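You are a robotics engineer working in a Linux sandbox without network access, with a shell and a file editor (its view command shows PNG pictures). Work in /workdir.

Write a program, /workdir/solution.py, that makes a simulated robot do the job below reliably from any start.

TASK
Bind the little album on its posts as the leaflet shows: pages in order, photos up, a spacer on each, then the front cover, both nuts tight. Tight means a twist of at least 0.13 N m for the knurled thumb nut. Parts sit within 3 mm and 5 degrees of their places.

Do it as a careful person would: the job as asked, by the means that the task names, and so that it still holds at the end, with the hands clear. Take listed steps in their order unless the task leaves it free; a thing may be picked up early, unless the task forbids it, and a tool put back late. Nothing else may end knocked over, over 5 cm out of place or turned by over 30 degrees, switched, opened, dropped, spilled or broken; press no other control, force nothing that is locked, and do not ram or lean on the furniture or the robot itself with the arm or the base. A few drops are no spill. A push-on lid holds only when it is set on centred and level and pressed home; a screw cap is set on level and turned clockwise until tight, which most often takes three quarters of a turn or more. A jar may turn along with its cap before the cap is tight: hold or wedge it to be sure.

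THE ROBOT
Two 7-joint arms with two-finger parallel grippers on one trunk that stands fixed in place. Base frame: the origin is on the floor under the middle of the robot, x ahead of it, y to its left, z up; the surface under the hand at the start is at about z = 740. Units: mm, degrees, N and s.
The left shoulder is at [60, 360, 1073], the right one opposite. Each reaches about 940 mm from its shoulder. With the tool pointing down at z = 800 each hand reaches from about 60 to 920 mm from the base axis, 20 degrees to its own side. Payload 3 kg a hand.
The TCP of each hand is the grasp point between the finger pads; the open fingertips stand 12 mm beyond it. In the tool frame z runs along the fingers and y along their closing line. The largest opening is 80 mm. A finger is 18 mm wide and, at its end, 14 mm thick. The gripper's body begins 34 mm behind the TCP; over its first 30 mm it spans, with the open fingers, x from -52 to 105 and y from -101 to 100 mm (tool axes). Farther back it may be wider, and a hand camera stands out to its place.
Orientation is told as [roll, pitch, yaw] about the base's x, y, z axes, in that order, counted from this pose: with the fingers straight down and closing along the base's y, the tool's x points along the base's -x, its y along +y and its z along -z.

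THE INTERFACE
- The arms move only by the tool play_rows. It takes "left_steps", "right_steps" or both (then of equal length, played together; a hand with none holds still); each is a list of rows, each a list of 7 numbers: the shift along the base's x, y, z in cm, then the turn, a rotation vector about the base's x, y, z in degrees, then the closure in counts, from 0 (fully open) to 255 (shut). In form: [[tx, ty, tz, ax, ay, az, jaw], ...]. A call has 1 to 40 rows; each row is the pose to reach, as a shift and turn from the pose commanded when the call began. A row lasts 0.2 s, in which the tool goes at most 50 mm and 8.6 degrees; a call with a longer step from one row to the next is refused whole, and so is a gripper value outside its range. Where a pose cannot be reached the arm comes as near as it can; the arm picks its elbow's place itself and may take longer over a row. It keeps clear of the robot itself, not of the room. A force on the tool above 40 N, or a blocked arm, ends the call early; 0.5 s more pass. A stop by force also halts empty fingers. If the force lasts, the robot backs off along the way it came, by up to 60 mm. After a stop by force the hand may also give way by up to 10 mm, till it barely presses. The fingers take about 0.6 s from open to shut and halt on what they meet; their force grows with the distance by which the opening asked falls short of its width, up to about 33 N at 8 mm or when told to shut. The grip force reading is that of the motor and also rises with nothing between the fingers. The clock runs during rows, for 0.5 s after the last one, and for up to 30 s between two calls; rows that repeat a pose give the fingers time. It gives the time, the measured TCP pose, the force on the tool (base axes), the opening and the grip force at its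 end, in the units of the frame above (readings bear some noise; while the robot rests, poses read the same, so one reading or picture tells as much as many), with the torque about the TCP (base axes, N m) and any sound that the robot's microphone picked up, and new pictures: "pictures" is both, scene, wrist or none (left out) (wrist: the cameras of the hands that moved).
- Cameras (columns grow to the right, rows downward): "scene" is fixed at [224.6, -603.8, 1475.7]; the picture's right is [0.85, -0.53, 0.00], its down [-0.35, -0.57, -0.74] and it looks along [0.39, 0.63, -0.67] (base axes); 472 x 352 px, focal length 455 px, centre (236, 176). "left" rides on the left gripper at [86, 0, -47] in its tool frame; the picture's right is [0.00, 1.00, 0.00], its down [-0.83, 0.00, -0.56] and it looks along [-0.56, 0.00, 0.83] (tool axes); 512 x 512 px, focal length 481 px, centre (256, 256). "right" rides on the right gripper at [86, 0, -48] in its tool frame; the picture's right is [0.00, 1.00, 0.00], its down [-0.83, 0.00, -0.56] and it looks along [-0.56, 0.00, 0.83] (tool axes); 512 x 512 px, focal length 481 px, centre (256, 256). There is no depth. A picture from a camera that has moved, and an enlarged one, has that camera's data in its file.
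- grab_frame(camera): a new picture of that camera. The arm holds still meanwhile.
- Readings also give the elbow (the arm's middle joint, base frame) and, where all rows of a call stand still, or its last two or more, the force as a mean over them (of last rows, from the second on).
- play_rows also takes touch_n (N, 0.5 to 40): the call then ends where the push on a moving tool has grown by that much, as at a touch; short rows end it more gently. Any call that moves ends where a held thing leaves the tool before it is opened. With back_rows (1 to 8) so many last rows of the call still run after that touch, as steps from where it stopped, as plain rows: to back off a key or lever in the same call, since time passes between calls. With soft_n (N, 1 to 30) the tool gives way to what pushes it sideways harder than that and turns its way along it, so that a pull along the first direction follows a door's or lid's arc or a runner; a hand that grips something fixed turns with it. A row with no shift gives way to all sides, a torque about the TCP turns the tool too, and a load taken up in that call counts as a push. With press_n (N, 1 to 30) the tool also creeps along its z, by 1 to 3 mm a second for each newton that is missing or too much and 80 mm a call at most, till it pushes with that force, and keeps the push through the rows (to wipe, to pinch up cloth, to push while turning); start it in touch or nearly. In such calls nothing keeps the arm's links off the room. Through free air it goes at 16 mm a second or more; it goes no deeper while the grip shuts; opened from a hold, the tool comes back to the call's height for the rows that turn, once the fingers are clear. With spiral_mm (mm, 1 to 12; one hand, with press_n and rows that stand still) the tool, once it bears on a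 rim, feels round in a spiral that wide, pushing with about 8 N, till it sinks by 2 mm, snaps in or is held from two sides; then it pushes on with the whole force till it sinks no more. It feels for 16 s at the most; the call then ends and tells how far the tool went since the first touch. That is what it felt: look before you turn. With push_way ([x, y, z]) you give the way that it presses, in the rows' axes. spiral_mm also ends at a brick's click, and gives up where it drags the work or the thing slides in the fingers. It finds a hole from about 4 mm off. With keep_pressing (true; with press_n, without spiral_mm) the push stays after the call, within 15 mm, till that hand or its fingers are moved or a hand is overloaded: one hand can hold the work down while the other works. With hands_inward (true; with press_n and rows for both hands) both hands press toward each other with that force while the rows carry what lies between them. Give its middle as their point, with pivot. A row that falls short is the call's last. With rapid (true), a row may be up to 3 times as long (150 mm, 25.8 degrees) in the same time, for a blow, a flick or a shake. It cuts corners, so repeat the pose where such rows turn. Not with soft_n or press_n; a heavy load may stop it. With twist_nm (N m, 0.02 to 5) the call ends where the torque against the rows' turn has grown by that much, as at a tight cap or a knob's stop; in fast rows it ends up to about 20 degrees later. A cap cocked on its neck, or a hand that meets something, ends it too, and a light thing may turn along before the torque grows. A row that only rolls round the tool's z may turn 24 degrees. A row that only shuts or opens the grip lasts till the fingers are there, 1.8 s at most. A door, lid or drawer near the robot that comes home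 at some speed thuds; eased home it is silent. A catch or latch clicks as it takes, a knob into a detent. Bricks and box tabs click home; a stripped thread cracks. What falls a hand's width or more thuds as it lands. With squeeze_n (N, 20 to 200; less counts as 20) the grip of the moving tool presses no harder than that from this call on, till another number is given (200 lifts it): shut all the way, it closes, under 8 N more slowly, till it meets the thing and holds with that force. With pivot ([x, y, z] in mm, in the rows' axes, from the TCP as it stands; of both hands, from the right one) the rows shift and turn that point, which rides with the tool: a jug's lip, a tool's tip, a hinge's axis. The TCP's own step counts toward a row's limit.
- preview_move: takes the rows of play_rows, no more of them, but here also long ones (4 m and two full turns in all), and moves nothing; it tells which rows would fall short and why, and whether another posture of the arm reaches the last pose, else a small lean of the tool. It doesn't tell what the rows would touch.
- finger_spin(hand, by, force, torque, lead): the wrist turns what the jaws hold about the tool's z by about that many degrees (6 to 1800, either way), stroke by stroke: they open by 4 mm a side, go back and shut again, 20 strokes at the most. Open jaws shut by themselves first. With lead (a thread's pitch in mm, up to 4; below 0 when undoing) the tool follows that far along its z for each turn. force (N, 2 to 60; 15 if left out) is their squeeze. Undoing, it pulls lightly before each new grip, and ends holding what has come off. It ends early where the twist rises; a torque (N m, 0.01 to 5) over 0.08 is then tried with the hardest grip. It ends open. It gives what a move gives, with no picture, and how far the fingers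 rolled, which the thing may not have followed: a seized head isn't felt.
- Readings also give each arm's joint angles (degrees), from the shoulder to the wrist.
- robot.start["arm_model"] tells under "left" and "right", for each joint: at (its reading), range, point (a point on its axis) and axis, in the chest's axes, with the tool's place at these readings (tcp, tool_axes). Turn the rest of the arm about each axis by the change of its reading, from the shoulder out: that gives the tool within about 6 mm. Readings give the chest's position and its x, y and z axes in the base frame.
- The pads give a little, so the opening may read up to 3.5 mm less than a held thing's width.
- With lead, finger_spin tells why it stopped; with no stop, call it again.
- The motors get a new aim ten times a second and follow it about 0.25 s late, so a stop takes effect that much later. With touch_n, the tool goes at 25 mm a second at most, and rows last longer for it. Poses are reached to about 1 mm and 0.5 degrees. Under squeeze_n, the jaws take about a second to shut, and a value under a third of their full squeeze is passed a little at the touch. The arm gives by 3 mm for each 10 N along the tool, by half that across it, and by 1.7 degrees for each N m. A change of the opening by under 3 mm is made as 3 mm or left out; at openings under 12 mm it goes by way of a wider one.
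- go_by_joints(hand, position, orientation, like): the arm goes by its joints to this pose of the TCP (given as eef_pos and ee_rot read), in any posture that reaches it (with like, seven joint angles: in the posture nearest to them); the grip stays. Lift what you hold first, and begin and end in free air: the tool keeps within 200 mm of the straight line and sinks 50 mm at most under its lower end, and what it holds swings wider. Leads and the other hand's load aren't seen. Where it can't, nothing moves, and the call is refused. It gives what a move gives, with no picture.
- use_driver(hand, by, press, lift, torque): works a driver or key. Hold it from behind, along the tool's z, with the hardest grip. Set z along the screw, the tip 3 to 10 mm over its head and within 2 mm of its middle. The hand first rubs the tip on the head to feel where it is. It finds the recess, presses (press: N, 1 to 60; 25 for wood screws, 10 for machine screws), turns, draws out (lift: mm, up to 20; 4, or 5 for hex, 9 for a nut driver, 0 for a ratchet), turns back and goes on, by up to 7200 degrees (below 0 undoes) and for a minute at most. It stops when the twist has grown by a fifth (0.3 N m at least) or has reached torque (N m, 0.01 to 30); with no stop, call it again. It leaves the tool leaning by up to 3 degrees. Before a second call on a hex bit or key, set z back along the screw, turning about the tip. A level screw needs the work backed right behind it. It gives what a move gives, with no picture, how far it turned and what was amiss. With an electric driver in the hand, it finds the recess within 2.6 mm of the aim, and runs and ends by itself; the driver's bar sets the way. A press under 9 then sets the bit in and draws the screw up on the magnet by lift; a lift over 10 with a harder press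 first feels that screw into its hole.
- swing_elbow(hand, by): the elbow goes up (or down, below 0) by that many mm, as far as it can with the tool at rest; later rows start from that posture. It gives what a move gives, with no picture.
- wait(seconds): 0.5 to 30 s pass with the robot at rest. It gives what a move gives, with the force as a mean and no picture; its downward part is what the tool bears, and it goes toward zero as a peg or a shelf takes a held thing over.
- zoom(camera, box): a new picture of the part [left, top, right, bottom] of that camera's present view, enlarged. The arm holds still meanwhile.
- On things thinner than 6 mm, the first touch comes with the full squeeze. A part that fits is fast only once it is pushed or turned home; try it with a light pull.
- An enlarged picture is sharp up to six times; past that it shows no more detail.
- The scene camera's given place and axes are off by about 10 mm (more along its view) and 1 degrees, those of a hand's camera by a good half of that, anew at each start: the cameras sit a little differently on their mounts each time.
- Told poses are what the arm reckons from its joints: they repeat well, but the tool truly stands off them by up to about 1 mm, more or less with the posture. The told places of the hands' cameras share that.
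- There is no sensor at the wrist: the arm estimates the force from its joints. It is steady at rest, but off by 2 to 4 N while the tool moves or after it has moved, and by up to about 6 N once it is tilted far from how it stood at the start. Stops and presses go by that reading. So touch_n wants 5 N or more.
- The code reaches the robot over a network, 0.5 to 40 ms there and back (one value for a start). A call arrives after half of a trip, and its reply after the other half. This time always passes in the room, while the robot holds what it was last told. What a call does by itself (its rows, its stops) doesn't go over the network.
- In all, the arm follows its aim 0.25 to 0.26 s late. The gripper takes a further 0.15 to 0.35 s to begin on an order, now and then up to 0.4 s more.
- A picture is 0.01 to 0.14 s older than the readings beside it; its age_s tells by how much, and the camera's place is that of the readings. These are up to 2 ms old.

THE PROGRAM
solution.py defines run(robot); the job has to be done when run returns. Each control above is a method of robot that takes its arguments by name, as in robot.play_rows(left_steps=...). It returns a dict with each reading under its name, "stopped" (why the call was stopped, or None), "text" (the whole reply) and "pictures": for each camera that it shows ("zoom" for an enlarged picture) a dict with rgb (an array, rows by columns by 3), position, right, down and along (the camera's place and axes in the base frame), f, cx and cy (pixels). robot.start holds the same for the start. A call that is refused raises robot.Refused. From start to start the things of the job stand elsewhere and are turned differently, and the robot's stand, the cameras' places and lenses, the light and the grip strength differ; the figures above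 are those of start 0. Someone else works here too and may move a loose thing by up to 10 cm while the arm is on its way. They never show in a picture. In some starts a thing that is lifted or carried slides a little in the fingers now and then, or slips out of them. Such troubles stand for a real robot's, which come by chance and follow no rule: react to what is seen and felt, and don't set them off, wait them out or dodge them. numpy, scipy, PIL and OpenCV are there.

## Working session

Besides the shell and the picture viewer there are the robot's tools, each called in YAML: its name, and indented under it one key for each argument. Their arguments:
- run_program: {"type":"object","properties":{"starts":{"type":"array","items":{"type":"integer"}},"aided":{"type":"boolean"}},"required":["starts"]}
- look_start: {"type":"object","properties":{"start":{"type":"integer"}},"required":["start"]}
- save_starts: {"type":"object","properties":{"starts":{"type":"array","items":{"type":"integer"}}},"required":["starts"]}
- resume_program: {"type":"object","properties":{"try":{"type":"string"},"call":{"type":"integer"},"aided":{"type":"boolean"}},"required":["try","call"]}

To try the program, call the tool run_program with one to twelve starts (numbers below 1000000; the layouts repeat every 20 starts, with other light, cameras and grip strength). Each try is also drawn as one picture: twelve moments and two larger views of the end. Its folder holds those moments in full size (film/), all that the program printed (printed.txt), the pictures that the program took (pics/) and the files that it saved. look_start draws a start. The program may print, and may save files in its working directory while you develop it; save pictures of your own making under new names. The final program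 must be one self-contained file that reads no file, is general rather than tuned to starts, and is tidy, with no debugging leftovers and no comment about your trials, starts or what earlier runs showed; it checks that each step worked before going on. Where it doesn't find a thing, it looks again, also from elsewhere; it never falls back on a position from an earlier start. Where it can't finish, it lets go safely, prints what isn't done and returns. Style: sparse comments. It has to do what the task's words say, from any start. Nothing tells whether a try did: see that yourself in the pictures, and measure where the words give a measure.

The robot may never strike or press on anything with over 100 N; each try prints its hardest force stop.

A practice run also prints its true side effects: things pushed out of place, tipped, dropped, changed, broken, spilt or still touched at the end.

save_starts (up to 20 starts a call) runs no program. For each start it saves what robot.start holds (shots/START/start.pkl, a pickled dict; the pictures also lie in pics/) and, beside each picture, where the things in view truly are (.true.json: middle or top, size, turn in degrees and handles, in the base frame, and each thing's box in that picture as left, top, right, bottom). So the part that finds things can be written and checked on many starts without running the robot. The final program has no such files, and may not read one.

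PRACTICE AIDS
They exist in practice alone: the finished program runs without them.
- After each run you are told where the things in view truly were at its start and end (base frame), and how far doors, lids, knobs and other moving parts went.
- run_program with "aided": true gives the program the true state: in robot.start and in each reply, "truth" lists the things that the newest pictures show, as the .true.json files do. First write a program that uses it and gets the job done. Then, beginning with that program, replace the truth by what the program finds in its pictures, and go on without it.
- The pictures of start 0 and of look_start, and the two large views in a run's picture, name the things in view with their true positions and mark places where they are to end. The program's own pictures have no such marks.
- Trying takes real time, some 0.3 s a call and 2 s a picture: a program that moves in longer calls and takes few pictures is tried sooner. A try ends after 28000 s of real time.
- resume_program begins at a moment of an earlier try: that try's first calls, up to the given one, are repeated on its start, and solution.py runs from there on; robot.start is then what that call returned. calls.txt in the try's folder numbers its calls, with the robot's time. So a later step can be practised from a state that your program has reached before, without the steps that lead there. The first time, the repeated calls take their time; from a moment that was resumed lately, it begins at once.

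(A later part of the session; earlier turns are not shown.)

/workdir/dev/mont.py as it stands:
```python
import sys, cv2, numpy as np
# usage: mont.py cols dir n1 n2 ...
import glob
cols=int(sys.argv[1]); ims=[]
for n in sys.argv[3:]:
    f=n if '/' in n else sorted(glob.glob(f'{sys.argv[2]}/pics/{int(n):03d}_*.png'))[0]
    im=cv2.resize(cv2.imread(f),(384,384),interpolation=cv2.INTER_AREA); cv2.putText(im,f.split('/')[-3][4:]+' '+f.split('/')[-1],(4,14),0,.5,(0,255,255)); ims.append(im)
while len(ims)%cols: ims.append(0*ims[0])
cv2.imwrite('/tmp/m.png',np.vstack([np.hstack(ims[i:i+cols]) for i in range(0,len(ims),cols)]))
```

View /workdir/runs/047_start108/film.png

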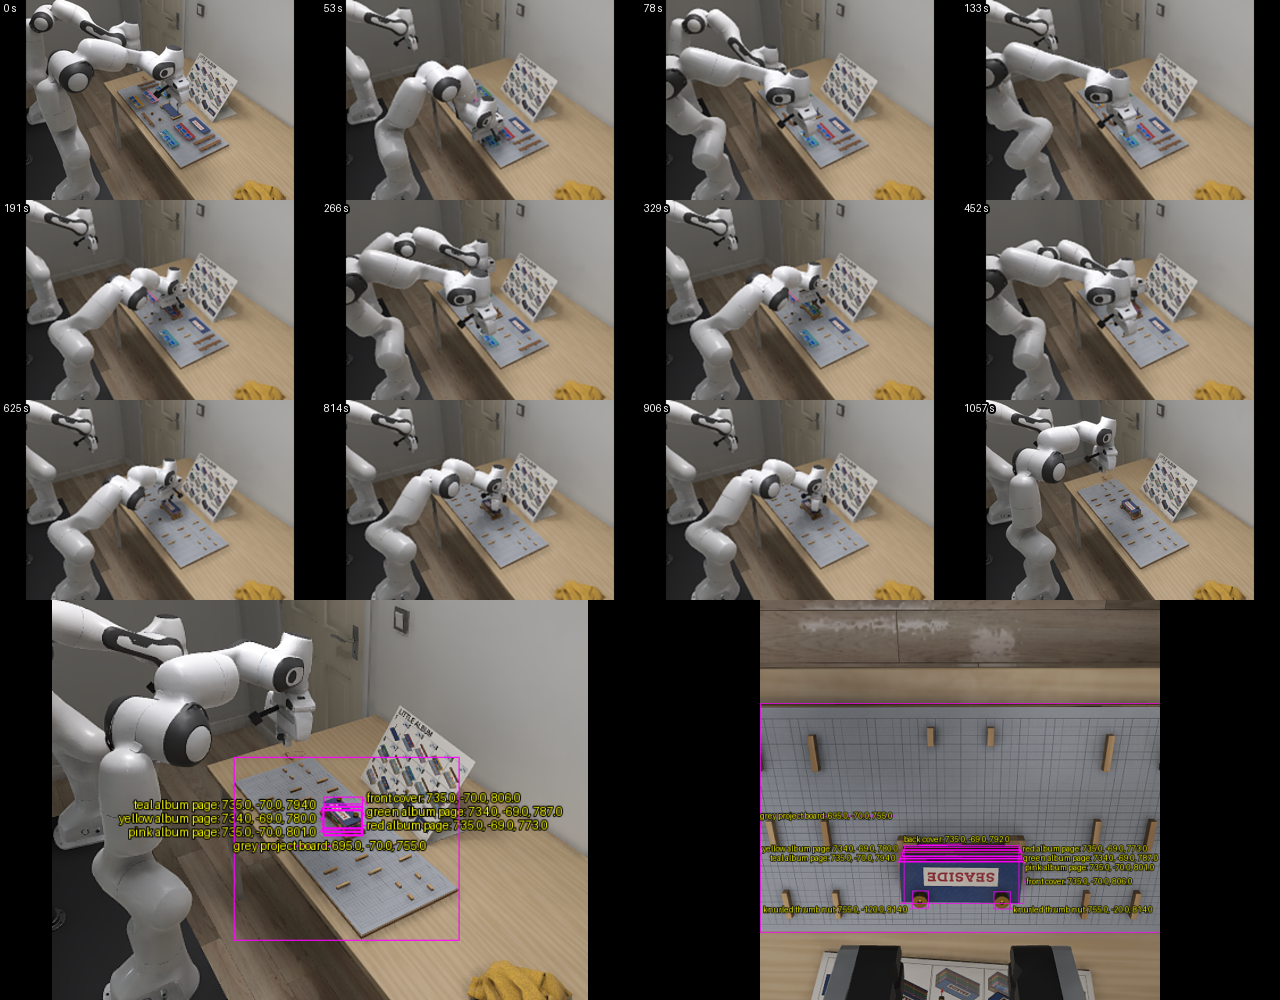

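View /workdir/runs/047_start226/film.png

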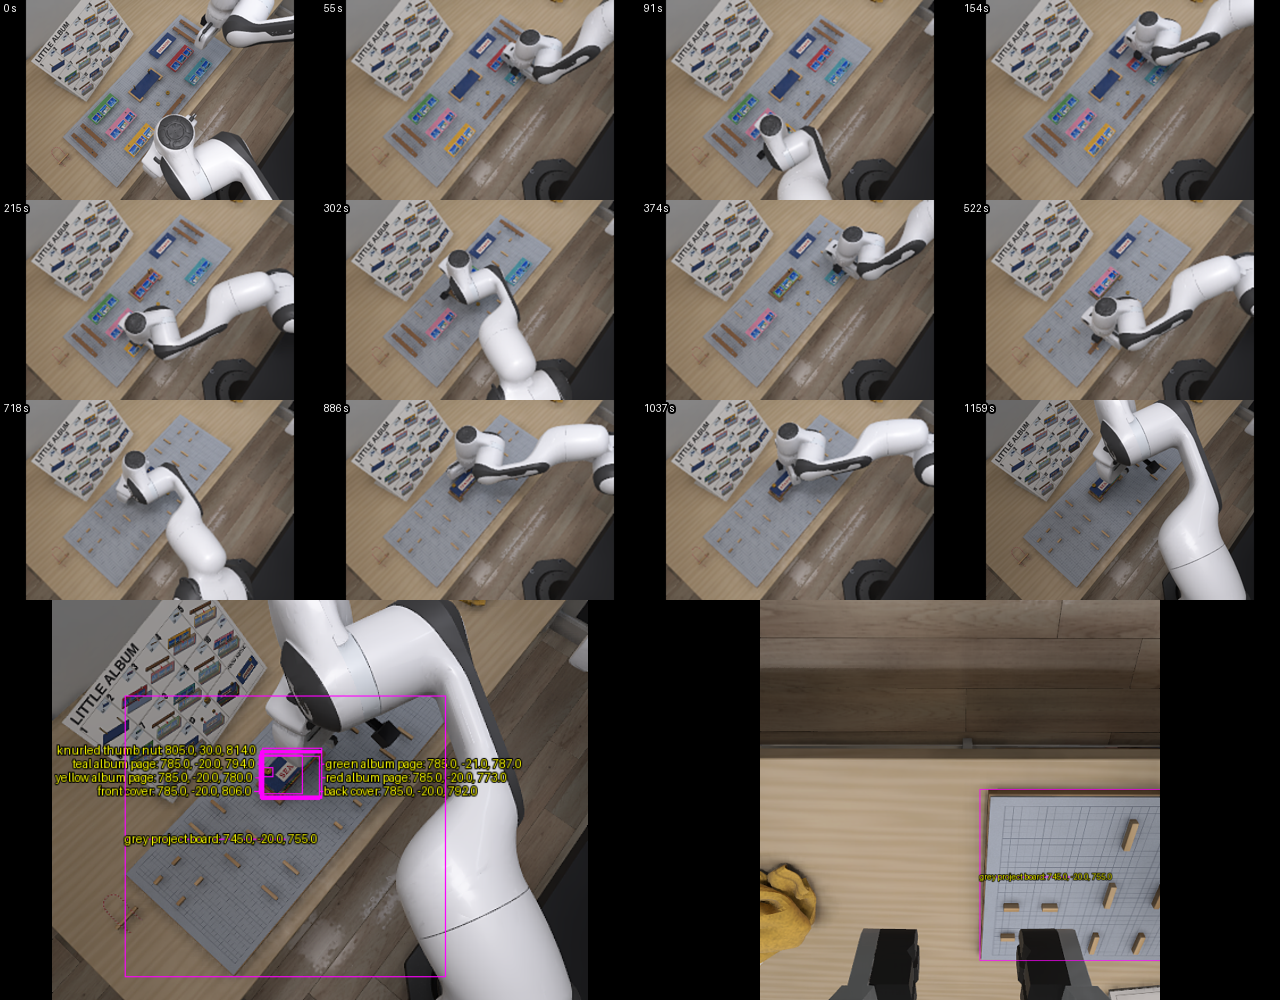

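```bash
cd /workdir && cmp solution.py dev/final_f.py && ls runs/047_start108 runs/047_start108/film && cat runs/047_start*/printed.txt && cat dev/engage.py | head -40
```

```text
runs/047_start108:
calls.txt
film
film.png
pics
printed.txt
solution.py

runs/047_start108/film:
00_0s.png
01_53s.png
02_78s.png
03_133s.png
04_191s.png
05_266s.png
06_329s.png
07_452s.png
08_625s.png
09_814s.png
10_906s.png
11_1057s.png
Trying again: the right arm stopped: stopped in row 6 (right hand): the held thing left the tool; the commanded pose is now the measured one.
The album is bound; the nuts hold against 0.27 and 0.29 N m.
The album is bound; the nuts hold against 0.40 and 0.40 N m.
The album is bound; the nuts hold against 0.30 and 0.38 N m.
Trying again: the nut is not where it was.
The album is bound; the nuts hold against 0.31 and 0.41 N m.
The album is bound; the nuts hold against 0.17 and 0.17 N m.
The album is bound; the nuts hold against 0.26 and 0.30 N m.
The album is bound; the nuts hold against 0.21 and 0.16 N m.
The album is bound; the nuts hold against 0.25 and 0.28 N m.
Trying again: the nut is not where it was.
The album is bound; the nuts hold against 0.34 and 0.34 N m.
The album is bound; the nuts hold against 0.20 and 0.21 N m.
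Trying again: the spacer slid in the fingers.
The album is bound; the nuts hold against 0.26 and 0.23 N m.
The album is bound; the nuts hold against 0.36 and 0.38 N m.
import glob,json,sys,cv2,numpy as np
for d0 in sorted(sum([glob.glob(f'runs/{r}_*') for r in sys.argv[1:]],[])):
    fs=sorted(glob.glob(d0+'/pics/*.json'),key=lambda f:int(f.split('/')[-1].split('_')[0]))
    fs=[f for f in fs if not f.split('/')[-1].startswith('000') and 'true' not in f]
    D=[json.load(open(f)) for f in fs]
    out=[]
    for i in range(1,len(fs)-1):
        a,b=np.array(D[i]['position']),np.array(D[i+1]['position'])
        prev=np.array(D[i-1]['position'])
        if fs[i].split('_')[-1]==fs[i+1].split('_')[-1] and np.linalg.norm((a-b)[:2])<4 and 11<a[2]-b[2]<26 and 850<a[2]<925 and np.linalg.norm((a-prev)[:2])>6:
            tz=-0.5625*np.array(D[i]['down'])+0.8268*np.array(D[i]['along'])
            out.append(f"{a[2]-b[2]-14:.1f}/{np.degrees(np.arccos(min(1,-tz[2]))):.0f}")
    print(d0[5:], int(d0.split('start')[1])%20, len(out), ' '.join(out[-5:]))
```

```bash
cd /workdir && tail -8 runs/047_start226/calls.txt | cut -c1-400; ls runs/047_start226/pics | tail -6; sed -n '/def finish/,$p' solution.py | head -5; tail -95 solution.py
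```

```text
673 1150.3 s play_rows
674 1151.4 s play_rows
675 1152.8 s play_rows
676 1154.7 s play_rows
677 1157.7 s play_rows
678 1157.7 s grab_frame
679 1158.9 s play_rows
680 1158.9 s grab_frame
678_left.json
678_left.png
733_left.json
733_left.png
735_left.json
735_left.png
        found = part is not None and self.search(part, post)
        if found and part.kind == kind and self.on_posts(part, post):
            return part
        if not found or attempt % 3 == 0:
            self.survey([(0, 0), (60, 70), (-60, -70)][attempt % 3], [part] * found)
        for shift in ((-90, 0), (0, 150), (0, -150), (90, 0)) if part in self.parts and not found else ():
            if self.search(part, post, shift):
                break
        return None

    def bring(self, kind, post):
        arm, part = self.fetch(kind, post)
        if kind == 'nut':
            self.set_nut(arm, part, post)
        else:
            self.thread(arm, part)
        return part

    def add(self, kind, post=None):
        """Puts the next part on the posts, and tries again after a mishap."""
        for attempt in range(10):
            try:
                part = attempt and self.recover(kind, post, attempt) or self.bring(kind, post)
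                if kind == 'nut':
                    self.tighten(part, post)
                else:
                    self.settle(part)
                break
            except Trouble as trouble:
                print(f'Trying again: {trouble}.')
        else:
            raise Trouble(f'the {name_of(kind)} could not be put on')
        self.parts.remove(part)
        self.stack.append(kind)
        self.height += thickness_of(kind) * (kind != 'nut')
        self.target, self.futile = None, []
        return part

    def retighten(self, nut, post):
        for _ in range(3):
            try:
                return self.tighten(nut, post)
            except Trouble as trouble:
                print(f'Trying again: {trouble}.')
                self.free_hand()
        raise Trouble('the first nut could not be checked once the second was tight')

    def look_over(self):
        """Lifts the hand well clear, and checks that the closed album is still in its place."""
        for back in (190, 130):
            view = self.overview(self.active, self.cover.T[0, 3] - back, self.cover.T[1, 3])
            T, fit = fit_part([view], 'cover', self.cover.T, (8, 8, 1, 1, 1, 4))
            if fit > 0.4 and np.abs(untwist(inv(self.cover.T) @ T)).max() < 5:
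                return
        raise Trouble('the album is not seen in its place')

    def bind(self):
        for shift in ((0, 0), (80, 70), (-80, -70)):
            self.survey(shift)
            if self.album is not None and len(self.parts) > 8:
                break
        else:
            raise Trouble('the album or its parts are not in sight')
        near, far = sorted(self.arms, key=lambda arm: np.linalg.norm(arm.shoulder - self.album[:3, 3]))
        pages = self.read_leaflet(self.arms[0])
        for arm in self.arms:
            self.calibrate(arm)
        self.survey()
        self.rests = [Part(part.kind, level(part.T, near.floor + REST_HIGH)) for part in self.parts if part.kind != 'nut']
        for arm in (near, far):
            self.find_posts(arm)
        for page in pages:
            self.add(page)
            self.add('spacer')
        self.cover = self.add('cover')
        first = self.add('nut', -HOLE_X)
        self.add('nut', HOLE_X)
        self.retighten(first, -HOLE_X)
        self.look_over()


def run(robot):
    job = Job(robot)
    try:
        job.bind()
        print('The album is bound; the nuts hold against', ' and '.join(f'{t:.2f}' for t in job.twists.values()), 'N m.')
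        if min(job.twists.values()) < TIGHT:
            print(f'Not sure: a nut was turned till the hardest grip slipped, but its twist read under {TIGHT} N m.')
    except Exception as trouble:
        missing = [name_of(kind) for kind in COUNTS for _ in range(COUNTS[kind] - job.stack.count(kind))]
        print(f'Not done: {trouble}. Still to go on: {", ".join(missing) or "nothing"}.')
        if job.active:
            job.free_hand()
            with contextlib.suppress(Trouble):
                job.park(job.active)
```

```bash
cd /workdir && grep -n "def park" -A22 solution.py; grep -n "held thing left" runs/047_start108/calls.txt | cut -c1-300
```

```text
885:    def park(self, arm):
886-        T = pose([430, 470 * arm.side, 1060], attitude(0))
887-        if np.abs(arm.aim - T).max() > 0.1:
888-            self.cross(arm, T)
889-        if abs(arm.joints[0]) > 40 and np.abs(arm.aim - T).max() < 0.1:
890-            arm.unwind()
891-
892-    def freshen(self, arm):
893-        """The hand's told place is less true once the arm has wound far from the posture it was calibrated in."""
894-        if abs(arm.joints[0]) > 60:
895-            self.park(arm)
896-
897-    def home_in(self, arm, target, holes, close):
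898-        """Comes down to a pose, and again with a corrected aim while the holes (tool frame) are off."""
899-        aim = target
900-        for tries in range(12):
901-            self.move(arm, moved(aim, 6 * UP), speed=10, hold=0)
902-            self.move(arm, aim, speed=3)
903-            miss = np.linalg.norm((apply(arm.tool, holes) - apply(target, holes))[:, :2], axis=1).max()
904-            if miss < close + 0.03 * tries or aim[2, 3] < target[2, 3] - 1.5:
905-                break
906-            aim = aim @ twist(0.5 * untwist(inv(arm.tool) @ target))
907-
```

```bash
cd /workdir && python3 - <<'E'
import json,glob,numpy as np
for d in sorted(glob.glob('runs/047_*')):
    fs=sorted([f for f in glob.glob(d+'/pics/*.json') if 'true' not in f],key=lambda f:int(f.split('/')[-1].split('_')[0]))
    D=json.load(open(fs[-1]))
    p=np.array(D['position']);dn=np.array(D['down']);al=np.array(D['along'])
    tz=-0.5625*dn+0.8268*al; tx=-0.8268*dn-0.5625*al
    print(d, fs[-1].split('/')[-1], (p-86*tx+47*tz).round(0))
E
python3 dev/mont.py 2 runs/047_start226 733 735
```

```text
runs/047_start108 687_right.json [ 546.  -70. 1131.]
runs/047_start109 609_right.json [ 395. -119. 1130.]
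runs/047_start110 677_right.json [ 496. -120. 1130.]
runs/047_start111 603_left.json [ 545.  -20. 1130.]
runs/047_start112 589_right.json [ 496. -168. 1131.]
runs/047_start113 602_right.json [ 445.  -20. 1131.]
runs/047_start114 650_left.json [ 544.   31. 1131.]
runs/047_start115 650_left.json [ 547.  -20. 1130.]
runs/047_start116 679_right.json [ 394.  -70. 1131.]
runs/047_start117 656_right.json [ 497.  -22. 1131.]
runs/047_start226 735_left.json [ 654.  -20. 1130.]
runs/047_start246 735_left.json [ 596.  -21. 1130.]
```

View /tmp/m.png

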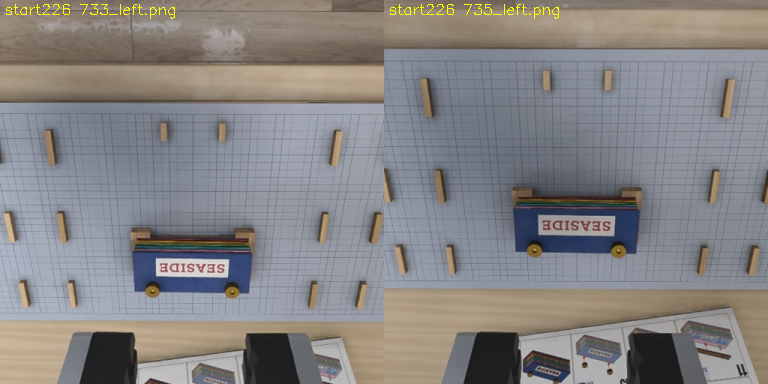

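run_program:
  starts: [118,119,120,121,122,123,124,125,127,266,500003,777780]
  aided: false

```text
start 118: the program ran to its end; ended at 954 s after 585 calls; force stops 0; side effects: none; picture: runs/048_start118/film.png
truly, at the start (base frame, mm): red album page middle [545.0, -280.0, 767.0], turned -90.0 degrees; spacer strip middle [605.0, 255.0, 766.0], turned 0.0 degrees; yellow album page middle [435.0, 140.0, 767.0], turned -90.0 degrees; spacer strip middle [605.0, 310.0, 766.0], turned 0.0 degrees; green album page middle [655.0, 140.0, 767.0], turned -90.0 degrees; spacer strip middle [605.0, -395.0, 766.0], turned 0.0 degrees; teal album page middle [435.0, -280.0, 767.0], turned -90.0 degrees; spacer strip middle [605.0, -450.0, 766.0], turned 0.0 degrees; pink album page middle [545.0, 140.0, 767.0], turned -90.0 degrees; spacer strip middle [415.0, -70.0, 766.0], turned -90.0 degrees; front cover middle [655.0, -280.0, 766.0], turned -90.0 degrees; knurled thumb nut middle [493.0, -19.0, 759.0], turned 51.0 degrees; knurled thumb nut middle [473.0, -120.0, 759.0], turned 19.0 degrees; back cover middle [585.0, -70.0, 792.0], turned -90.0 degrees; grey project board middle [545.0, -70.0, 755.0], turned -90.0 degrees
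truly, at the end (base frame, mm): red album page middle [585.0, -70.0, 773.0], turned -90.0 degrees; yellow album page middle [585.0, -70.0, 780.0], turned -90.0 degrees; spacer strip middle [604.0, -70.0, 803.0], turned -91.0 degrees; green album page middle [585.0, -70.0, 787.0], turned -90.0 degrees; teal album page middle [585.0, -71.0, 794.0], turned -90.0 degrees; pink album page middle [584.0, -70.0, 801.0], turned -90.0 degrees; front cover middle [585.0, -71.0, 806.0], turned -90.0 degrees; knurled thumb nut middle [605.0, -120.0, 814.0], turned -7.0 degrees; knurled thumb nut middle [605.0, -20.0, 814.0], turned -73.0 degrees; red twine middle [662.0, 412.0, 745.0]; back cover middle [585.0, -70.0, 792.0], turned -90.0 degrees; grey project board middle [545.0, -70.0, 755.0], turned -90.0 degrees
The album is bound; the nuts hold against 0.41 and 0.43 N m.

start 119: the program ran to its end; ended at 941 s after 565 calls; force stops 0; side effects: none; picture: runs/048_start119/film.png
truly, at the start (base frame, mm): red album page middle [545.0, -180.0, 767.0], turned -90.0 degrees; spacer strip middle [605.0, 355.0, 766.0], turned 0.0 degrees; yellow album page middle [435.0, 240.0, 767.0], turned -90.0 degrees; spacer strip middle [605.0, 410.0, 766.0], turned 0.0 degrees; green album page middle [655.0, 240.0, 767.0], turned -90.0 degrees; spacer strip middle [605.0, -295.0, 766.0], turned 0.0 degrees; teal album page middle [435.0, -180.0, 767.0], turned -90.0 degrees; spacer strip middle [605.0, -350.0, 766.0], turned 0.0 degrees; pink album page middle [545.0, 240.0, 767.0], turned -90.0 degrees; spacer strip middle [415.0, 30.0, 766.0], turned -90.0 degrees; front cover middle [655.0, -180.0, 766.0], turned -90.0 degrees; knurled thumb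 nut middle [480.0, 65.0, 759.0], turned -90.0 degrees; knurled thumb nut middle [480.0, -5.0, 759.0], turned -90.0 degrees; back cover middle [585.0, 30.0, 792.0], turned -90.0 degrees; album leaflet middle [858.0, 1.0, 873.0], turned -100.0 degrees; grey project board middle [545.0, 30.0, 755.0], turned -90.0 degrees
truly, at the end (base frame, mm): red album page middle [585.0, 31.0, 773.0], turned -90.0 degrees; spacer strip middle [605.0, 31.0, 782.0], turned -90.0 degrees; yellow album page middle [585.0, 31.0, 780.0], turned -90.0 degrees; spacer strip middle [605.0, 31.0, 789.0], turned -90.0 degrees; green album page middle [585.0, 31.0, 787.0], turned -90.0 degrees; spacer strip middle [605.0, 31.0, 796.0], turned 90.0 degrees; teal album page middle [585.0, 31.0, 794.0], turned -91.0 degrees; spacer strip middle [605.0, 31.0, 803.0], turned 90.0 degrees; pink album page middle [585.0, 31.0, 801.0], turned -91.0 degrees; spacer strip middle [605.0, 31.0, 775.0], turned -90.0 degrees; front cover middle [585.0, 31.0, 806.0], turned -90.0 degrees; knurled thumb nut middle [605.0, 80.0, 814.0], turned 158.0 degrees; knurled thumb nut middle [605.0, -20.0, 814.0], turned -158.0 degrees; back cover middle [585.0, 31.0, 792.0], turned -90.0 degrees; grey project board middle [545.0, 30.0, 755.0], turned -90.0 degrees
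The album is bound; the nuts hold against 0.30 and 0.27 N m.

start 120: the program ran to its end; ended at 984 s after 613 calls; force stops 0; side effects: none; picture: runs/048_start120/film.png
truly, at the start (base frame, mm): red album page middle [645.0, -180.0, 767.0], turned -90.0 degrees; spacer strip middle [705.0, 355.0, 766.0], turned 0.0 degrees; yellow album page middle [535.0, 240.0, 767.0], turned -90.0 degrees; spacer strip middle [705.0, 410.0, 766.0], turned 0.0 degrees; green album page middle [755.0, 240.0, 767.0], turned -90.0 degrees; spacer strip middle [705.0, -295.0, 766.0], turned 0.0 degrees; teal album page middle [535.0, -180.0, 767.0], turned -90.0 degrees; spacer strip middle [705.0, -350.0, 766.0], turned 0.0 degrees; pink album page middle [645.0, 240.0, 767.0], turned -90.0 degrees; spacer strip middle [515.0, 30.0, 766.0], turned -90.0 degrees; front cover middle [755.0, -180.0, 766.0], turned -90.0 degrees; knurled thumb nut middle [574.0, 81.0, 759.0], turned -144.0 degrees; knurled thumb nut middle [580.0, -5.0, 759.0], turned -90.0 degrees; back cover middle [685.0, 30.0, 792.0], turned -90.0 degrees; grey project board middle [645.0, 30.0, 755.0], turned -90.0 degrees
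truly, at the end (base frame, mm): red album page middle [685.0, 31.0, 773.0], turned -90.0 degrees; spacer strip middle [705.0, 31.0, 782.0], turned -90.0 degrees; yellow album page middle [684.0, 31.0, 780.0], turned -90.0 degrees; spacer strip middle [704.0, 31.0, 789.0], turned -91.0 degrees; green album page middle [685.0, 31.0, 787.0], turned -90.0 degrees; spacer strip middle [705.0, 31.0, 796.0], turned 90.0 degrees; teal album page middle [684.0, 31.0, 794.0], turned -90.0 degrees; spacer strip middle [704.0, 31.0, 803.0], turned 90.0 degrees; pink album page middle [685.0, 31.0, 801.0], turned -90.0 degrees; spacer strip middle [705.0, 31.0, 775.0], turned -90.0 degrees; front cover middle [685.0, 31.0, 807.0], turned -90.0 degrees; knurled thumb nut middle [705.0, 80.0, 814.0], turned 109.0 degrees; knurled thumb nut middle [705.0, -20.0, 814.0], turned -145.0 degrees; back cover middle [685.0, 31.0, 792.0], turned -90.0 degrees; grey project board middle [645.0, 30.0, 755.0], turned -90.0 degrees
Trying again: the spacer slid in the fingers.
The album is bound; the nuts hold against 0.23 and 0.20 N m.

start 121: the program ran to its end; ended at 994 s after 632 calls; force stops 0; side effects: none; picture: runs/048_start121/film.png
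truly, at the start (base frame, mm): red album page middle [745.0, -380.0, 767.0], turned -90.0 degrees; spacer strip middle [805.0, 155.0, 766.0], turned 0.0 degrees; yellow album page middle [635.0, 40.0, 767.0], turned -90.0 degrees; spacer strip middle [805.0, 210.0, 766.0], turned 0.0 degrees; green album page middle [855.0, 40.0, 767.0], turned -90.0 degrees; spacer strip middle [805.0, -495.0, 766.0], turned 0.0 degrees; teal album page middle [635.0, -380.0, 767.0], turned -90.0 degrees; spacer strip middle [805.0, -550.0, 766.0], turned 0.0 degrees; pink album page middle [745.0, 40.0, 767.0], turned -90.0 degrees; spacer strip middle [615.0, -170.0, 766.0], turned -90.0 degrees; front cover middle [855.0, -380.0, 766.0], turned -90.0 degrees; knurled thumb nut middle [665.0, -123.0, 759.0], turned 16.0 degrees; knurled thumb nut middle [680.0, -205.0, 759.0], turned -90.0 degrees; red twine middle [862.0, 312.0, 745.0]; back cover middle [785.0, -170.0, 792.0], turned -90.0 degrees; grey project board middle [745.0, -170.0, 755.0], turned -90.0 degrees
truly, at the end (base frame, mm): red album page middle [785.0, -169.0, 773.0], turned -90.0 degrees; yellow album page middle [785.0, -170.0, 780.0], turned -90.0 degrees; spacer strip middle [805.0, -170.0, 803.0], turned -91.0 degrees; green album page middle [786.0, -169.0, 787.0], turned -90.0 degrees; teal album page middle [785.0, -170.0, 794.0], turned -90.0 degrees; pink album page middle [785.0, -170.0, 801.0], turned -90.0 degrees; front cover middle [785.0, -170.0, 807.0], turned -90.0 degrees; knurled thumb nut middle [805.0, -120.0, 814.0], turned -28.0 degrees; knurled thumb nut middle [805.0, -220.0, 814.0], turned -144.0 degrees; back cover middle [785.0, -169.0, 792.0], turned -90.0 degrees;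 grey project board middle [745.0, -170.0, 755.0], turned -90.0 degrees
The album is bound; the nuts hold against 0.22 and 0.15 N m.

start 122: the program ran to its end; ended at 969 s after 591 calls; force stops 0; side effects: none; picture: runs/048_start122/film.png
truly, at the start (base frame, mm): red album page middle [595.0, -280.0, 767.0], turned -90.0 degrees; spacer strip middle [655.0, 255.0, 766.0], turned 0.0 degrees; yellow album page middle [485.0, 140.0, 767.0], turned -90.0 degrees; spacer strip middle [655.0, 310.0, 766.0], turned 0.0 degrees; green album page middle [705.0, 140.0, 767.0], turned -90.0 degrees; spacer strip middle [655.0, -395.0, 766.0], turned 0.0 degrees; teal album page middle [485.0, -280.0, 767.0], turned -90.0 degrees; spacer strip middle [655.0, -450.0, 766.0], turned 0.0 degrees; pink album page middle [595.0, 140.0, 767.0], turned -90.0 degrees; spacer strip middle [465.0, -70.0, 766.0], turned -90.0 degrees; front cover middle [705.0, -280.0, 766.0], turned -90.0 degrees; knurled thumb nut middle [546.0, -25.0, 759.0], turned 76.0 degrees; knurled thumb nut middle [530.0, -105.0, 759.0], turned -90.0 degrees; back cover middle [635.0, -70.0, 792.0], turned -90.0 degrees; grey project board middle [595.0, -70.0, 755.0], turned -90.0 degrees; red twine middle [712.0, 412.0, 745.0]
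truly, at the end (base frame, mm): red album page middle [635.0, -69.0, 773.0], turned -90.0 degrees; yellow album page middle [634.0, -70.0, 780.0], turned -90.0 degrees; green album page middle [634.0, -70.0, 787.0], turned -90.0 degrees; teal album page middle [635.0, -70.0, 794.0], turned -90.0 degrees; pink album page middle [635.0, -70.0, 801.0], turned -90.0 degrees; front cover middle [635.0, -70.0, 806.0], turned -90.0 degrees; knurled thumb nut middle [655.0, -120.0, 814.0], turned -35.0 degrees; knurled thumb nut middle [655.0, -20.0, 814.0], turned 174.0 degrees; back cover middle [635.0, -70.0, 792.0], turned -90.0 degrees; grey project board middle [595.0, -70.0, 755.0], turned -90.0 degrees
Trying again: the nut is not where it was.
The album is bound; the nuts hold against 0.37 and 0.36 N m.

start 123: the program ran to its end; ended at 1000 s after 593 calls; force stops 0; side effects: none; picture: runs/048_start123/film.png
truly, at the start (base frame, mm): red album page middle [545.0, -280.0, 767.0], turned -90.0 degrees; spacer strip middle [605.0, 255.0, 766.0], turned 0.0 degrees; yellow album page middle [435.0, 140.0, 767.0], turned -90.0 degrees; spacer strip middle [605.0, 310.0, 766.0], turned 0.0 degrees; green album page middle [655.0, 140.0, 767.0], turned -90.0 degrees; spacer strip middle [605.0, -395.0, 766.0], turned 0.0 degrees; teal album page middle [435.0, -280.0, 767.0], turned -90.0 degrees; spacer strip middle [605.0, -450.0, 766.0], turned 0.0 degrees; pink album page middle [545.0, 140.0, 767.0], turned -90.0 degrees; spacer strip middle [415.0, -70.0, 766.0], turned -90.0 degrees; front cover middle [655.0, -280.0, 766.0], turned -90.0 degrees; knurled thumb nut middle [469.0, -25.0, 759.0], turned -79.0 degrees; knurled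 thumb nut middle [480.0, -105.0, 759.0], turned -90.0 degrees; back cover middle [585.0, -70.0, 792.0], turned -90.0 degrees; grey project board middle [545.0, -70.0, 755.0], turned -90.0 degrees
truly, at the end (base frame, mm): red album page middle [586.0, -69.0, 773.0], turned -90.0 degrees; yellow album page middle [586.0, -69.0, 780.0], turned -90.0 degrees; spacer strip middle [606.0, -70.0, 803.0], turned -90.0 degrees; green album page middle [586.0, -69.0, 787.0], turned -90.0 degrees; teal album page middle [586.0, -69.0, 794.0], turned -91.0 degrees; pink album page middle [586.0, -69.0, 801.0], turned -90.0 degrees; front cover middle [586.0, -69.0, 806.0], turned -90.0 degrees; knurled thumb nut middle [605.0, -20.0, 814.0], turned -165.0 degrees; knurled thumb nut middle [605.0, -120.0, 814.0], turned 180.0 degrees; red twine middle [662.0, 412.0, 745.0]; back cover middle [585.0, -70.0, 792.0], turned -90.0 degrees; grey project board middle [545.0, -70.0, 755.0], turned -90.0 degrees
The album is bound; the nuts hold against 0.27 and 0.35 N m.

start 124: the program ran to its end; ended at 1013 s after 637 calls; force stops 0; side effects: none; picture: runs/048_start124/film.png
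truly, at the start (base frame, mm): red album page middle [695.0, -380.0, 767.0], turned -90.0 degrees; spacer strip middle [755.0, 155.0, 766.0], turned 0.0 degrees; yellow album page middle [585.0, 40.0, 767.0], turned -90.0 degrees; spacer strip middle [755.0, 210.0, 766.0], turned 0.0 degrees; green album page middle [805.0, 40.0, 767.0], turned -90.0 degrees; spacer strip middle [755.0, -495.0, 766.0], turned 0.0 degrees; teal album page middle [585.0, -380.0, 767.0], turned -90.0 degrees; spacer strip middle [755.0, -550.0, 766.0], turned 0.0 degrees; pink album page middle [695.0, 40.0, 767.0], turned -90.0 degrees; spacer strip middle [565.0, -170.0, 766.0], turned -90.0 degrees; front cover middle [805.0, -380.0, 766.0], turned -90.0 degrees; knurled thumb nut middle [630.0, -135.0, 759.0], turned -90.0 degrees; knurled thumb nut middle [630.0, -205.0, 759.0], turned -90.0 degrees; back cover middle [735.0, -170.0, 792.0], turned -90.0 degrees; grey project board middle [695.0, -170.0, 755.0], turned -90.0 degrees
truly, at the end (base frame, mm): red album page middle [736.0, -169.0, 773.0], turned -90.0 degrees; yellow album page middle [735.0, -169.0, 780.0], turned -90.0 degrees; spacer strip middle [755.0, -170.0, 803.0], turned -91.0 degrees; green album page middle [735.0, -170.0, 787.0], turned -90.0 degrees; teal album page middle [735.0, -170.0, 794.0], turned -91.0 degrees; pink album page middle [734.0, -169.0, 801.0], turned -90.0 degrees; front cover middle [735.0, -170.0, 807.0], turned -90.0 degrees; knurled thumb nut middle [755.0, -220.0, 814.0], turned -113.0 degrees; knurled thumb nut middle [755.0, -120.0, 814.0], turned -149.0 degrees; back cover middle [735.0, -169.0, 792.0], turned -90.0 degrees; grey project board middle [695.0, -170.0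, 755.0], turned -90.0 degrees
The album is bound; the nuts hold against 0.20 and 0.20 N m.

start 125: the program ran to its end; ended at 919 s after 558 calls; force stops 0; side effects: none; picture: runs/048_start125/film.png
truly, at the start (base frame, mm): red album page middle [695.0, -280.0, 767.0], turned -90.0 degrees; spacer strip middle [755.0, 255.0, 766.0], turned 0.0 degrees; yellow album page middle [585.0, 140.0, 767.0], turned -90.0 degrees; spacer strip middle [755.0, 310.0, 766.0], turned 0.0 degrees; green album page middle [805.0, 140.0, 767.0], turned -90.0 degrees; spacer strip middle [755.0, -395.0, 766.0], turned 0.0 degrees; teal album page middle [585.0, -280.0, 767.0], turned -90.0 degrees; spacer strip middle [755.0, -450.0, 766.0], turned 0.0 degrees; pink album page middle [695.0, 140.0, 767.0], turned -90.0 degrees; spacer strip middle [565.0, -70.0, 766.0], turned -90.0 degrees; front cover middle [805.0, -280.0, 766.0], turned -90.0 degrees; knurled thumb nut middle [630.0, -35.0, 759.0], turned -90.0 degrees; knurled thumb nut middle [627.0, -124.0, 759.0], turned 14.0 degrees; grey project board middle [695.0, -70.0, 755.0], turned -90.0 degrees; back cover middle [735.0, -70.0, 792.0], turned -90.0 degrees; red twine middle [812.0, 412.0, 745.0]
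truly, at the end (base frame, mm): red album page middle [735.0, -69.0, 773.0], turned -91.0 degrees; spacer strip middle [755.0, -71.0, 796.0], turned -91.0 degrees; yellow album page middle [735.0, -69.0, 780.0], turned -91.0 degrees; spacer strip middle [755.0, -70.0, 803.0], turned -91.0 degrees; green album page middle [735.0, -69.0, 787.0], turned -91.0 degrees; spacer strip middle [755.0, -70.0, 782.0], turned 90.0 degrees; teal album page middle [735.0, -69.0, 794.0], turned -91.0 degrees; spacer strip middle [756.0, -70.0, 789.0], turned 89.0 degrees; pink album page middle [735.0, -69.0, 801.0], turned -91.0 degrees; spacer strip middle [755.0, -70.0, 775.0], turned -91.0 degrees; front cover middle [735.0, -70.0, 807.0], turned -91.0 degrees; knurled thumb nut middle [755.0, -120.0, 814.0], turned -108.0 degrees; knurled thumb nut middle [755.0, -20.0, 814.0], turned -43.0 degrees; back cover middle [735.0, -70.0, 792.0], turned -90.0 degrees; grey project board middle [695.0, -70.0, 755.0], turned -90.0 degrees
The album is bound; the nuts hold against 0.20 and 0.24 N m.

start 127: the program ran to its end; ended at 1022 s after 596 calls; force stops 0; side effects: none; picture: runs/048_start127/film.png
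truly, at the start (base frame, mm): red album page middle [745.0, -280.0, 767.0], turned -90.0 degrees; spacer strip middle [805.0, 255.0, 766.0], turned 0.0 degrees; yellow album page middle [635.0, 140.0, 767.0], turned -90.0 degrees; spacer strip middle [805.0, 310.0, 766.0], turned 0.0 degrees; green album page middle [855.0, 140.0, 767.0], turned -90.0 degrees; spacer strip middle [805.0, -395.0, 766.0], turned 0.0 degrees; teal album page middle [635.0, -280.0, 767.0], turned -90.0 degrees; spacer strip middle [805.0, -450.0, 766.0], turned 0.0 degrees; pink album page middle [745.0, 140.0, 767.0], turned -90.0 degrees; spacer strip middle [615.0, -70.0, 766.0], turned -90.0 degrees; front cover middle [855.0, -280.0, 766.0], turned -90.0 degrees; knurled thumb nut middle [680.0, -35.0, 759.0], turned -90.0 degrees; knurled thumb nut middle [679.0, -95.0, 759.0], turned -105.0 degrees; grey project board middle [745.0, -70.0, 755.0], turned -90.0 degrees; back cover middle [785.0, -70.0, 792.0], turned -90.0 degrees
truly, at the end (base frame, mm): red album page middle [786.0, -70.0, 773.0], turned -91.0 degrees; yellow album page middle [785.0, -70.0, 780.0], turned -90.0 degrees; spacer strip middle [805.0, -70.0, 803.0], turned -91.0 degrees; green album page middle [786.0, -70.0, 787.0], turned -90.0 degrees; teal album page middle [785.0, -70.0, 794.0], turned -91.0 degrees; pink album page middle [785.0, -70.0, 801.0], turned -90.0 degrees; front cover middle [785.0, -70.0, 806.0], turned -91.0 degrees; knurled thumb nut middle [805.0, -20.0, 814.0], turned 167.0 degrees; knurled thumb nut middle [805.0, -120.0, 814.0], turned 172.0 degrees; back cover middle [785.0, -69.0, 792.0], turned -90.0 degrees; grey project board middle [745.0, -70.0, 755.0], turned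 -90.0 degrees
The album is bound; the nuts hold against 0.36 and 0.35 N m.

start 266: the program ran to its end; ended at 1185 s after 678 calls; force stops 0; side effects: none; picture: runs/048_start266/film.png
truly, at the start (base frame, mm): red album page middle [745.0, -230.0, 767.0], turned -90.0 degrees; spacer strip middle [805.0, 305.0, 766.0], turned 0.0 degrees; yellow album page middle [635.0, 190.0, 767.0], turned -90.0 degrees; spacer strip middle [805.0, 360.0, 766.0], turned 0.0 degrees; green album page middle [855.0, 190.0, 767.0], turned -90.0 degrees; spacer strip middle [805.0, -345.0, 766.0], turned 0.0 degrees; teal album page middle [635.0, -230.0, 767.0], turned -90.0 degrees; spacer strip middle [805.0, -400.0, 766.0], turned 0.0 degrees; pink album page middle [745.0, 190.0, 767.0], turned -90.0 degrees; spacer strip middle [615.0, -20.0, 766.0], turned -90.0 degrees; front cover middle [855.0, -230.0, 766.0], turned -90.0 degrees; knurled thumb nut middle [680.0, 15.0, 759.0], turned -90.0 degrees; knurled thumb nut middle [680.0, -55.0, 759.0], turned -90.0 degrees; grey project board middle [745.0, -20.0, 755.0], turned -90.0 degrees; back cover middle [785.0, -20.0, 792.0], turned -90.0 degrees
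truly, at the end (base frame, mm): red album page middle [785.0, -18.0, 773.0], turned -91.0 degrees; yellow album page middle [785.0, -19.0, 780.0], turned -91.0 degrees; green album page middle [785.0, -19.0, 787.0], turned -91.0 degrees; teal album page middle [784.0, -19.0, 794.0], turned -91.0 degrees; pink album page middle [785.0, -19.0, 801.0], turned -91.0 degrees; front cover middle [785.0, -19.0, 806.0], turned -91.0 degrees; knurled thumb nut middle [805.0, 31.0, 814.0], turned 137.0 degrees; knurled thumb nut middle [805.0, -69.0, 814.0], turned -131.0 degrees; back cover middle [785.0, -19.0, 792.0], turned -90.0 degrees; grey project board middle [745.0, -20.0, 755.0], turned -90.0 degrees
The album is bound; the nuts hold against 0.33 and 0.28 N m.

start 500003: the program ran to its end; ended at 926 s after 565 calls; force stops 0; side effects: none; picture: runs/048_start500003/film.png
truly, at the start (base frame, mm): red album page middle [545.0, -280.0, 767.0], turned -90.0 degrees; spacer strip middle [605.0, 255.0, 766.0], turned 0.0 degrees; yellow album page middle [435.0, 140.0, 767.0], turned -90.0 degrees; spacer strip middle [605.0, 310.0, 766.0], turned 0.0 degrees; green album page middle [655.0, 140.0, 767.0], turned -90.0 degrees; spacer strip middle [605.0, -395.0, 766.0], turned 0.0 degrees; teal album page middle [435.0, -280.0, 767.0], turned -90.0 degrees; spacer strip middle [605.0, -450.0, 766.0], turned 0.0 degrees; pink album page middle [545.0, 140.0, 767.0], turned -90.0 degrees; spacer strip middle [415.0, -70.0, 766.0], turned -90.0 degrees; front cover middle [655.0, -280.0, 766.0], turned -90.0 degrees; knurled thumb nut middle [469.0, -25.0, 759.0], turned -79.0 degrees; knurled thumb nut middle [480.0, -105.0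, 759.0], turned -90.0 degrees; back cover middle [585.0, -70.0, 792.0], turned -90.0 degrees; grey project board middle [545.0, -70.0, 755.0], turned -90.0 degrees; red twine middle [662.0, 412.0, 745.0]
truly, at the end (base frame, mm): red album page middle [585.0, -69.0, 773.0], turned -91.0 degrees; yellow album page middle [586.0, -69.0, 780.0], turned -90.0 degrees; spacer strip middle [605.0, -70.0, 803.0], turned -91.0 degrees; green album page middle [585.0, -69.0, 787.0], turned -90.0 degrees; teal album page middle [585.0, -70.0, 794.0], turned -91.0 degrees; pink album page middle [585.0, -69.0, 801.0], turned -91.0 degrees; front cover middle [585.0, -70.0, 806.0], turned -91.0 degrees; knurled thumb nut middle [605.0, -20.0, 814.0], turned -152.0 degrees; knurled thumb nut middle [605.0, -120.0, 814.0], turned -163.0 degrees; red twine middle [662.0, 412.0, 745.0]; back cover middle [585.0, -70.0, 792.0], turned -90.0 degrees; grey project board middle [545.0, -70.0, 755.0], turned -90.0 degrees
The album is bound; the nuts hold against 0.23 and 0.31 N m.

start 777780: the program ran to its end; ended at 1077 s after 707 calls; force stops 0; side effects: none; picture: runs/048_start777780/film.png
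truly, at the start (base frame, mm): red album page middle [645.0, -180.0, 767.0], turned -90.0 degrees; spacer strip middle [705.0, 355.0, 766.0], turned 0.0 degrees; yellow album page middle [535.0, 240.0, 767.0], turned -90.0 degrees; spacer strip middle [705.0, 410.0, 766.0], turned 0.0 degrees; green album page middle [755.0, 240.0, 767.0], turned -90.0 degrees; spacer strip middle [705.0, -295.0, 766.0], turned 0.0 degrees; teal album page middle [535.0, -180.0, 767.0], turned -90.0 degrees; spacer strip middle [705.0, -350.0, 766.0], turned 0.0 degrees; pink album page middle [645.0, 240.0, 767.0], turned -90.0 degrees; spacer strip middle [515.0, 30.0, 766.0], turned -90.0 degrees; front cover middle [755.0, -180.0, 766.0], turned -90.0 degrees; knurled thumb nut middle [574.0, 81.0, 759.0], turned -144.0 degrees; knurled thumb nut middle [580.0, -5.0, 759.0], turned -90.0 degrees; back cover middle [685.0, 30.0, 792.0], turned -90.0 degrees; grey project board middle [645.0, 30.0, 755.0], turned -90.0 degrees
truly, at the end (base frame, mm): red album page middle [685.0, 29.0, 773.0], turned -90.0 degrees; spacer strip middle [706.0, 30.0, 782.0], turned -90.0 degrees; yellow album page middle [686.0, 29.0, 780.0], turned -90.0 degrees; spacer strip middle [706.0, 29.0, 789.0], turned -90.0 degrees; green album page middle [686.0, 30.0, 787.0], turned -90.0 degrees; spacer strip middle [705.0, 29.0, 796.0], turned 90.0 degrees; teal album page middle [685.0, 29.0, 794.0], turned -90.0 degrees; spacer strip middle [705.0, 29.0, 803.0], turned 90.0 degrees; pink album page middle [685.0, 29.0, 801.0], turned -90.0 degrees; spacer strip middle [705.0, 29.0, 775.0], turned -90.0 degrees; front cover middle [685.0, 29.0, 807.0], turned -90.0 degrees; knurled thumb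 nut middle [705.0, 80.0, 814.0], turned 124.0 degrees; knurled thumb nut middle [705.0, -20.0, 814.0], turned -126.0 degrees; back cover middle [685.0, 30.0, 792.0], turned -90.0 degrees; grey project board middle [645.0, 30.0, 755.0], turned -90.0 degrees
The album is bound; the nuts hold against 0.17 and 0.20 N m.
```

```bash
cd /workdir && cmp solution.py runs/048_start118/solution.py && python3 - <<'E'
import glob,cv2,numpy as np
tiles=[]
for d in sorted(glob.glob('runs/047_*'))+sorted(glob.glob('runs/048_*')):
    fs=sorted(glob.glob(d+'/pics/*.png'),key=lambda f:int(f.split('/')[-1].split('_')[0]))
    im=cv2.imread(fs[-1])[220:430,130:380]
    cv2.putText(im,d.split('start')[1],(3,14),0,0.5,(0,255,255),1)
    tiles.append(im)
cv2.imwrite('/tmp/ends.png',np.vstack([np.hstack(tiles[i:i+6]) for i in range(0,24,6)]))
E
grep -n "is not where it was" -B22 -A6 solution.py | sed -n 1,70p; cat dev/piclist.py
```

```text
1255-                middle = low.mean(0)
1256-                shift = aside * (((low - middle) @ flat[:3, 1]).max() + b - 7) * flat[:3, 1]
1257-                X = pose(edge + shift - middle - (((tips - middle) @ way).max() + 7) * way, R)
1258-                path, least = [], 1.5
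1259-                for i in range(len(gains) + 1):
1260-                    step, depth = lowered(moved(X, 5 * i * way), points, arm.floor, 20 - 0.45 * tilt(X))
1261-                    if depth < least or not arm.reaches(step, -3) or not path and room_under(step, 0, 0, shape, 0) < 0:
1262-                        break
1263-                    path, least = path + [step], max(least, depth - 1)
1264-                    if i >= 3:
1265-                        yield gains[i - 1] - 2 * tilt(X) - 30 * abs(aside), path, push
1266-
1267-    # Handling
1268-
1269-    def approach(self, arm, part, G, opening):
1270-        """Brings the open fingers down around a part. Stays above it, and says so, if it lies otherwise than planned."""
1271-        name, planned = name_of(part.kind), part.T
1272-        self.freshen(arm)
1273-        arm.jaw = arm.counts(opening)
1274-        self.travel(arm, arm.within_reach(moved(part.grasp(G), 100 * UP + 6 * part.grasp(G)[:3, 0])))
1275-        for height in (20, 0):
1276-            if not self.locate(arm, part):
1277:                raise Trouble(f'the {name} is not where it was')
1278-            T = part.grasp(G)
1279-            if not arm.reaches(T, -3) or np.abs(untwist(inv(planned) @ part.T)).max() > 4:
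1280-                return False
1281-            if height:
1282-                self.move(arm, moved(T, height * UP))
1283-        T = moved(T, np.clip(0.3 - room_under(T, opening, opening, self.obstacles(arm, part), arm.floor), 0, 3) * UP)
1284-        if arm.go(T, speed=6, touch_n=8) and arm.tool[2, 3] > T[2, 3] + 2.5:
1285-            self.futile.append(T)
1286-            raise Trouble(f'the fingers met something beside the {name}')
1287-        return True
1288-
1289-    def draw_in(self, arm, part):
1290-        way = arm.aim[:3, 1] * [1, 1, 0] * np.sign(arm.aim[:3, 1] @ (arm.shoulder - arm.aim[:3, 3]))
1291-        arm.go(moved(arm.aim, 14 * way), speed=3, touch_n=10)
1292-        arm.set_jaw(width_of(part.kind) + 6)
1293-        arm.set_jaw(80)
1294-        self.move(arm, moved(arm.aim, 15 * UP), arm.within_reach(moved(arm.aim, 100 * UP)), speed=20)
1295-        if not self.locate(arm, part):
1296:            raise Trouble(f'the {name_of(part.kind)} is not where it was drawn to')
1297-
1298-    def shove(self, part):
1299-        """Pushes a part that can't be gripped where it lies to a freer place."""
1300-        options = [(gain + (abs(gain) + 100) * self.chance.uniform(0, 0.3), arm, path, push)
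1301-                   for arm in self.arms for gain, path, push in self.pushes(arm, part)]
1302-        if not options:
--
1598-                swing = 0 if yaw % 180 or 0 <= lean < 24 else 36 - lean if lean < 0 else -20 - lean
1599-                if room_under(T, size + 2, size + 12, points, arm.floor) > 0.3:
1600-                    cost = self.strain(arm, T) + 5 * self.repeats(T) + 0.1 * (abs(aside) - abs(swing)) + 0.06 * max(0, lean)
1601-                    options.append((cost, arm, T, size, lean + swing))
1602-        cost, arm, grip, size, lean = min(options, key=lambda option: option[0], default=[np.inf] * 5)
1603-        if cost > 8:
1604-            return False
1605-        self.futile.append(grip)
1606-        points, options = self.obstacles(arm, nut), []
1607-        for place in self.places(arm, nut):
1608-            T = place @ pose(12 * UP, turn([0, 1, 0], lean) @ DOWN) @ pose(-8.5 * UP)
1609-            lift = max(0, 0.5 - room_under(T, size, size + 12, points, arm.floor))
1610-            options.append((self.strain(arm, T) + lift + 0.5 * (1 - T[:3, 1] @ grip[:3, 1]), moved(T, lift * UP)))
1611-        cost, end = min(options, key=lambda option: option[0], default=(np.inf, None))
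1612-        if cost == np.inf:
1613-            raise Trouble('there is no room to stand the nut up')
1614-        self.freshen(arm)
1615-        arm.jaw = arm.counts(size + 12)
1616-        self.travel(arm, moved(grip, 40 * UP))
1617-        view = arm.look()
1618-        T, fit = fit_part([view], 'nut', nut.T, (3, 3, 3, 5, 5, 0.1), COARSE[1:])
import glob,json,sys
d0=sys.argv[1]; t0=float(sys.argv[2]); t1=float(sys.argv[3]) if len(sys.argv)>3 else 1e9
calls=[l.split() for l in open(d0+'/calls.txt')]
g=[(int(c[0]),float(c[1])) for c in calls if c[3]=='grab_frame']
fs=sorted(glob.glob(d0+'/pics/*.png'),key=lambda f:int(f.split('/')[-1].split('_')[0]))
fs=[f for f in fs if not f.split('/')[-1].startswith('000')]
out=[]
for (n,t),f in zip(g,fs):
    if t0<t<t1:
        d=json.load(open(f[:-4]+'.json')) 
        p=d.get('position')
        out.append(f"c{n} {t:.0f}s {f.split('/')[-1][:-4]} {[round(x) for x in p]}")
print('; '.join(out))
```

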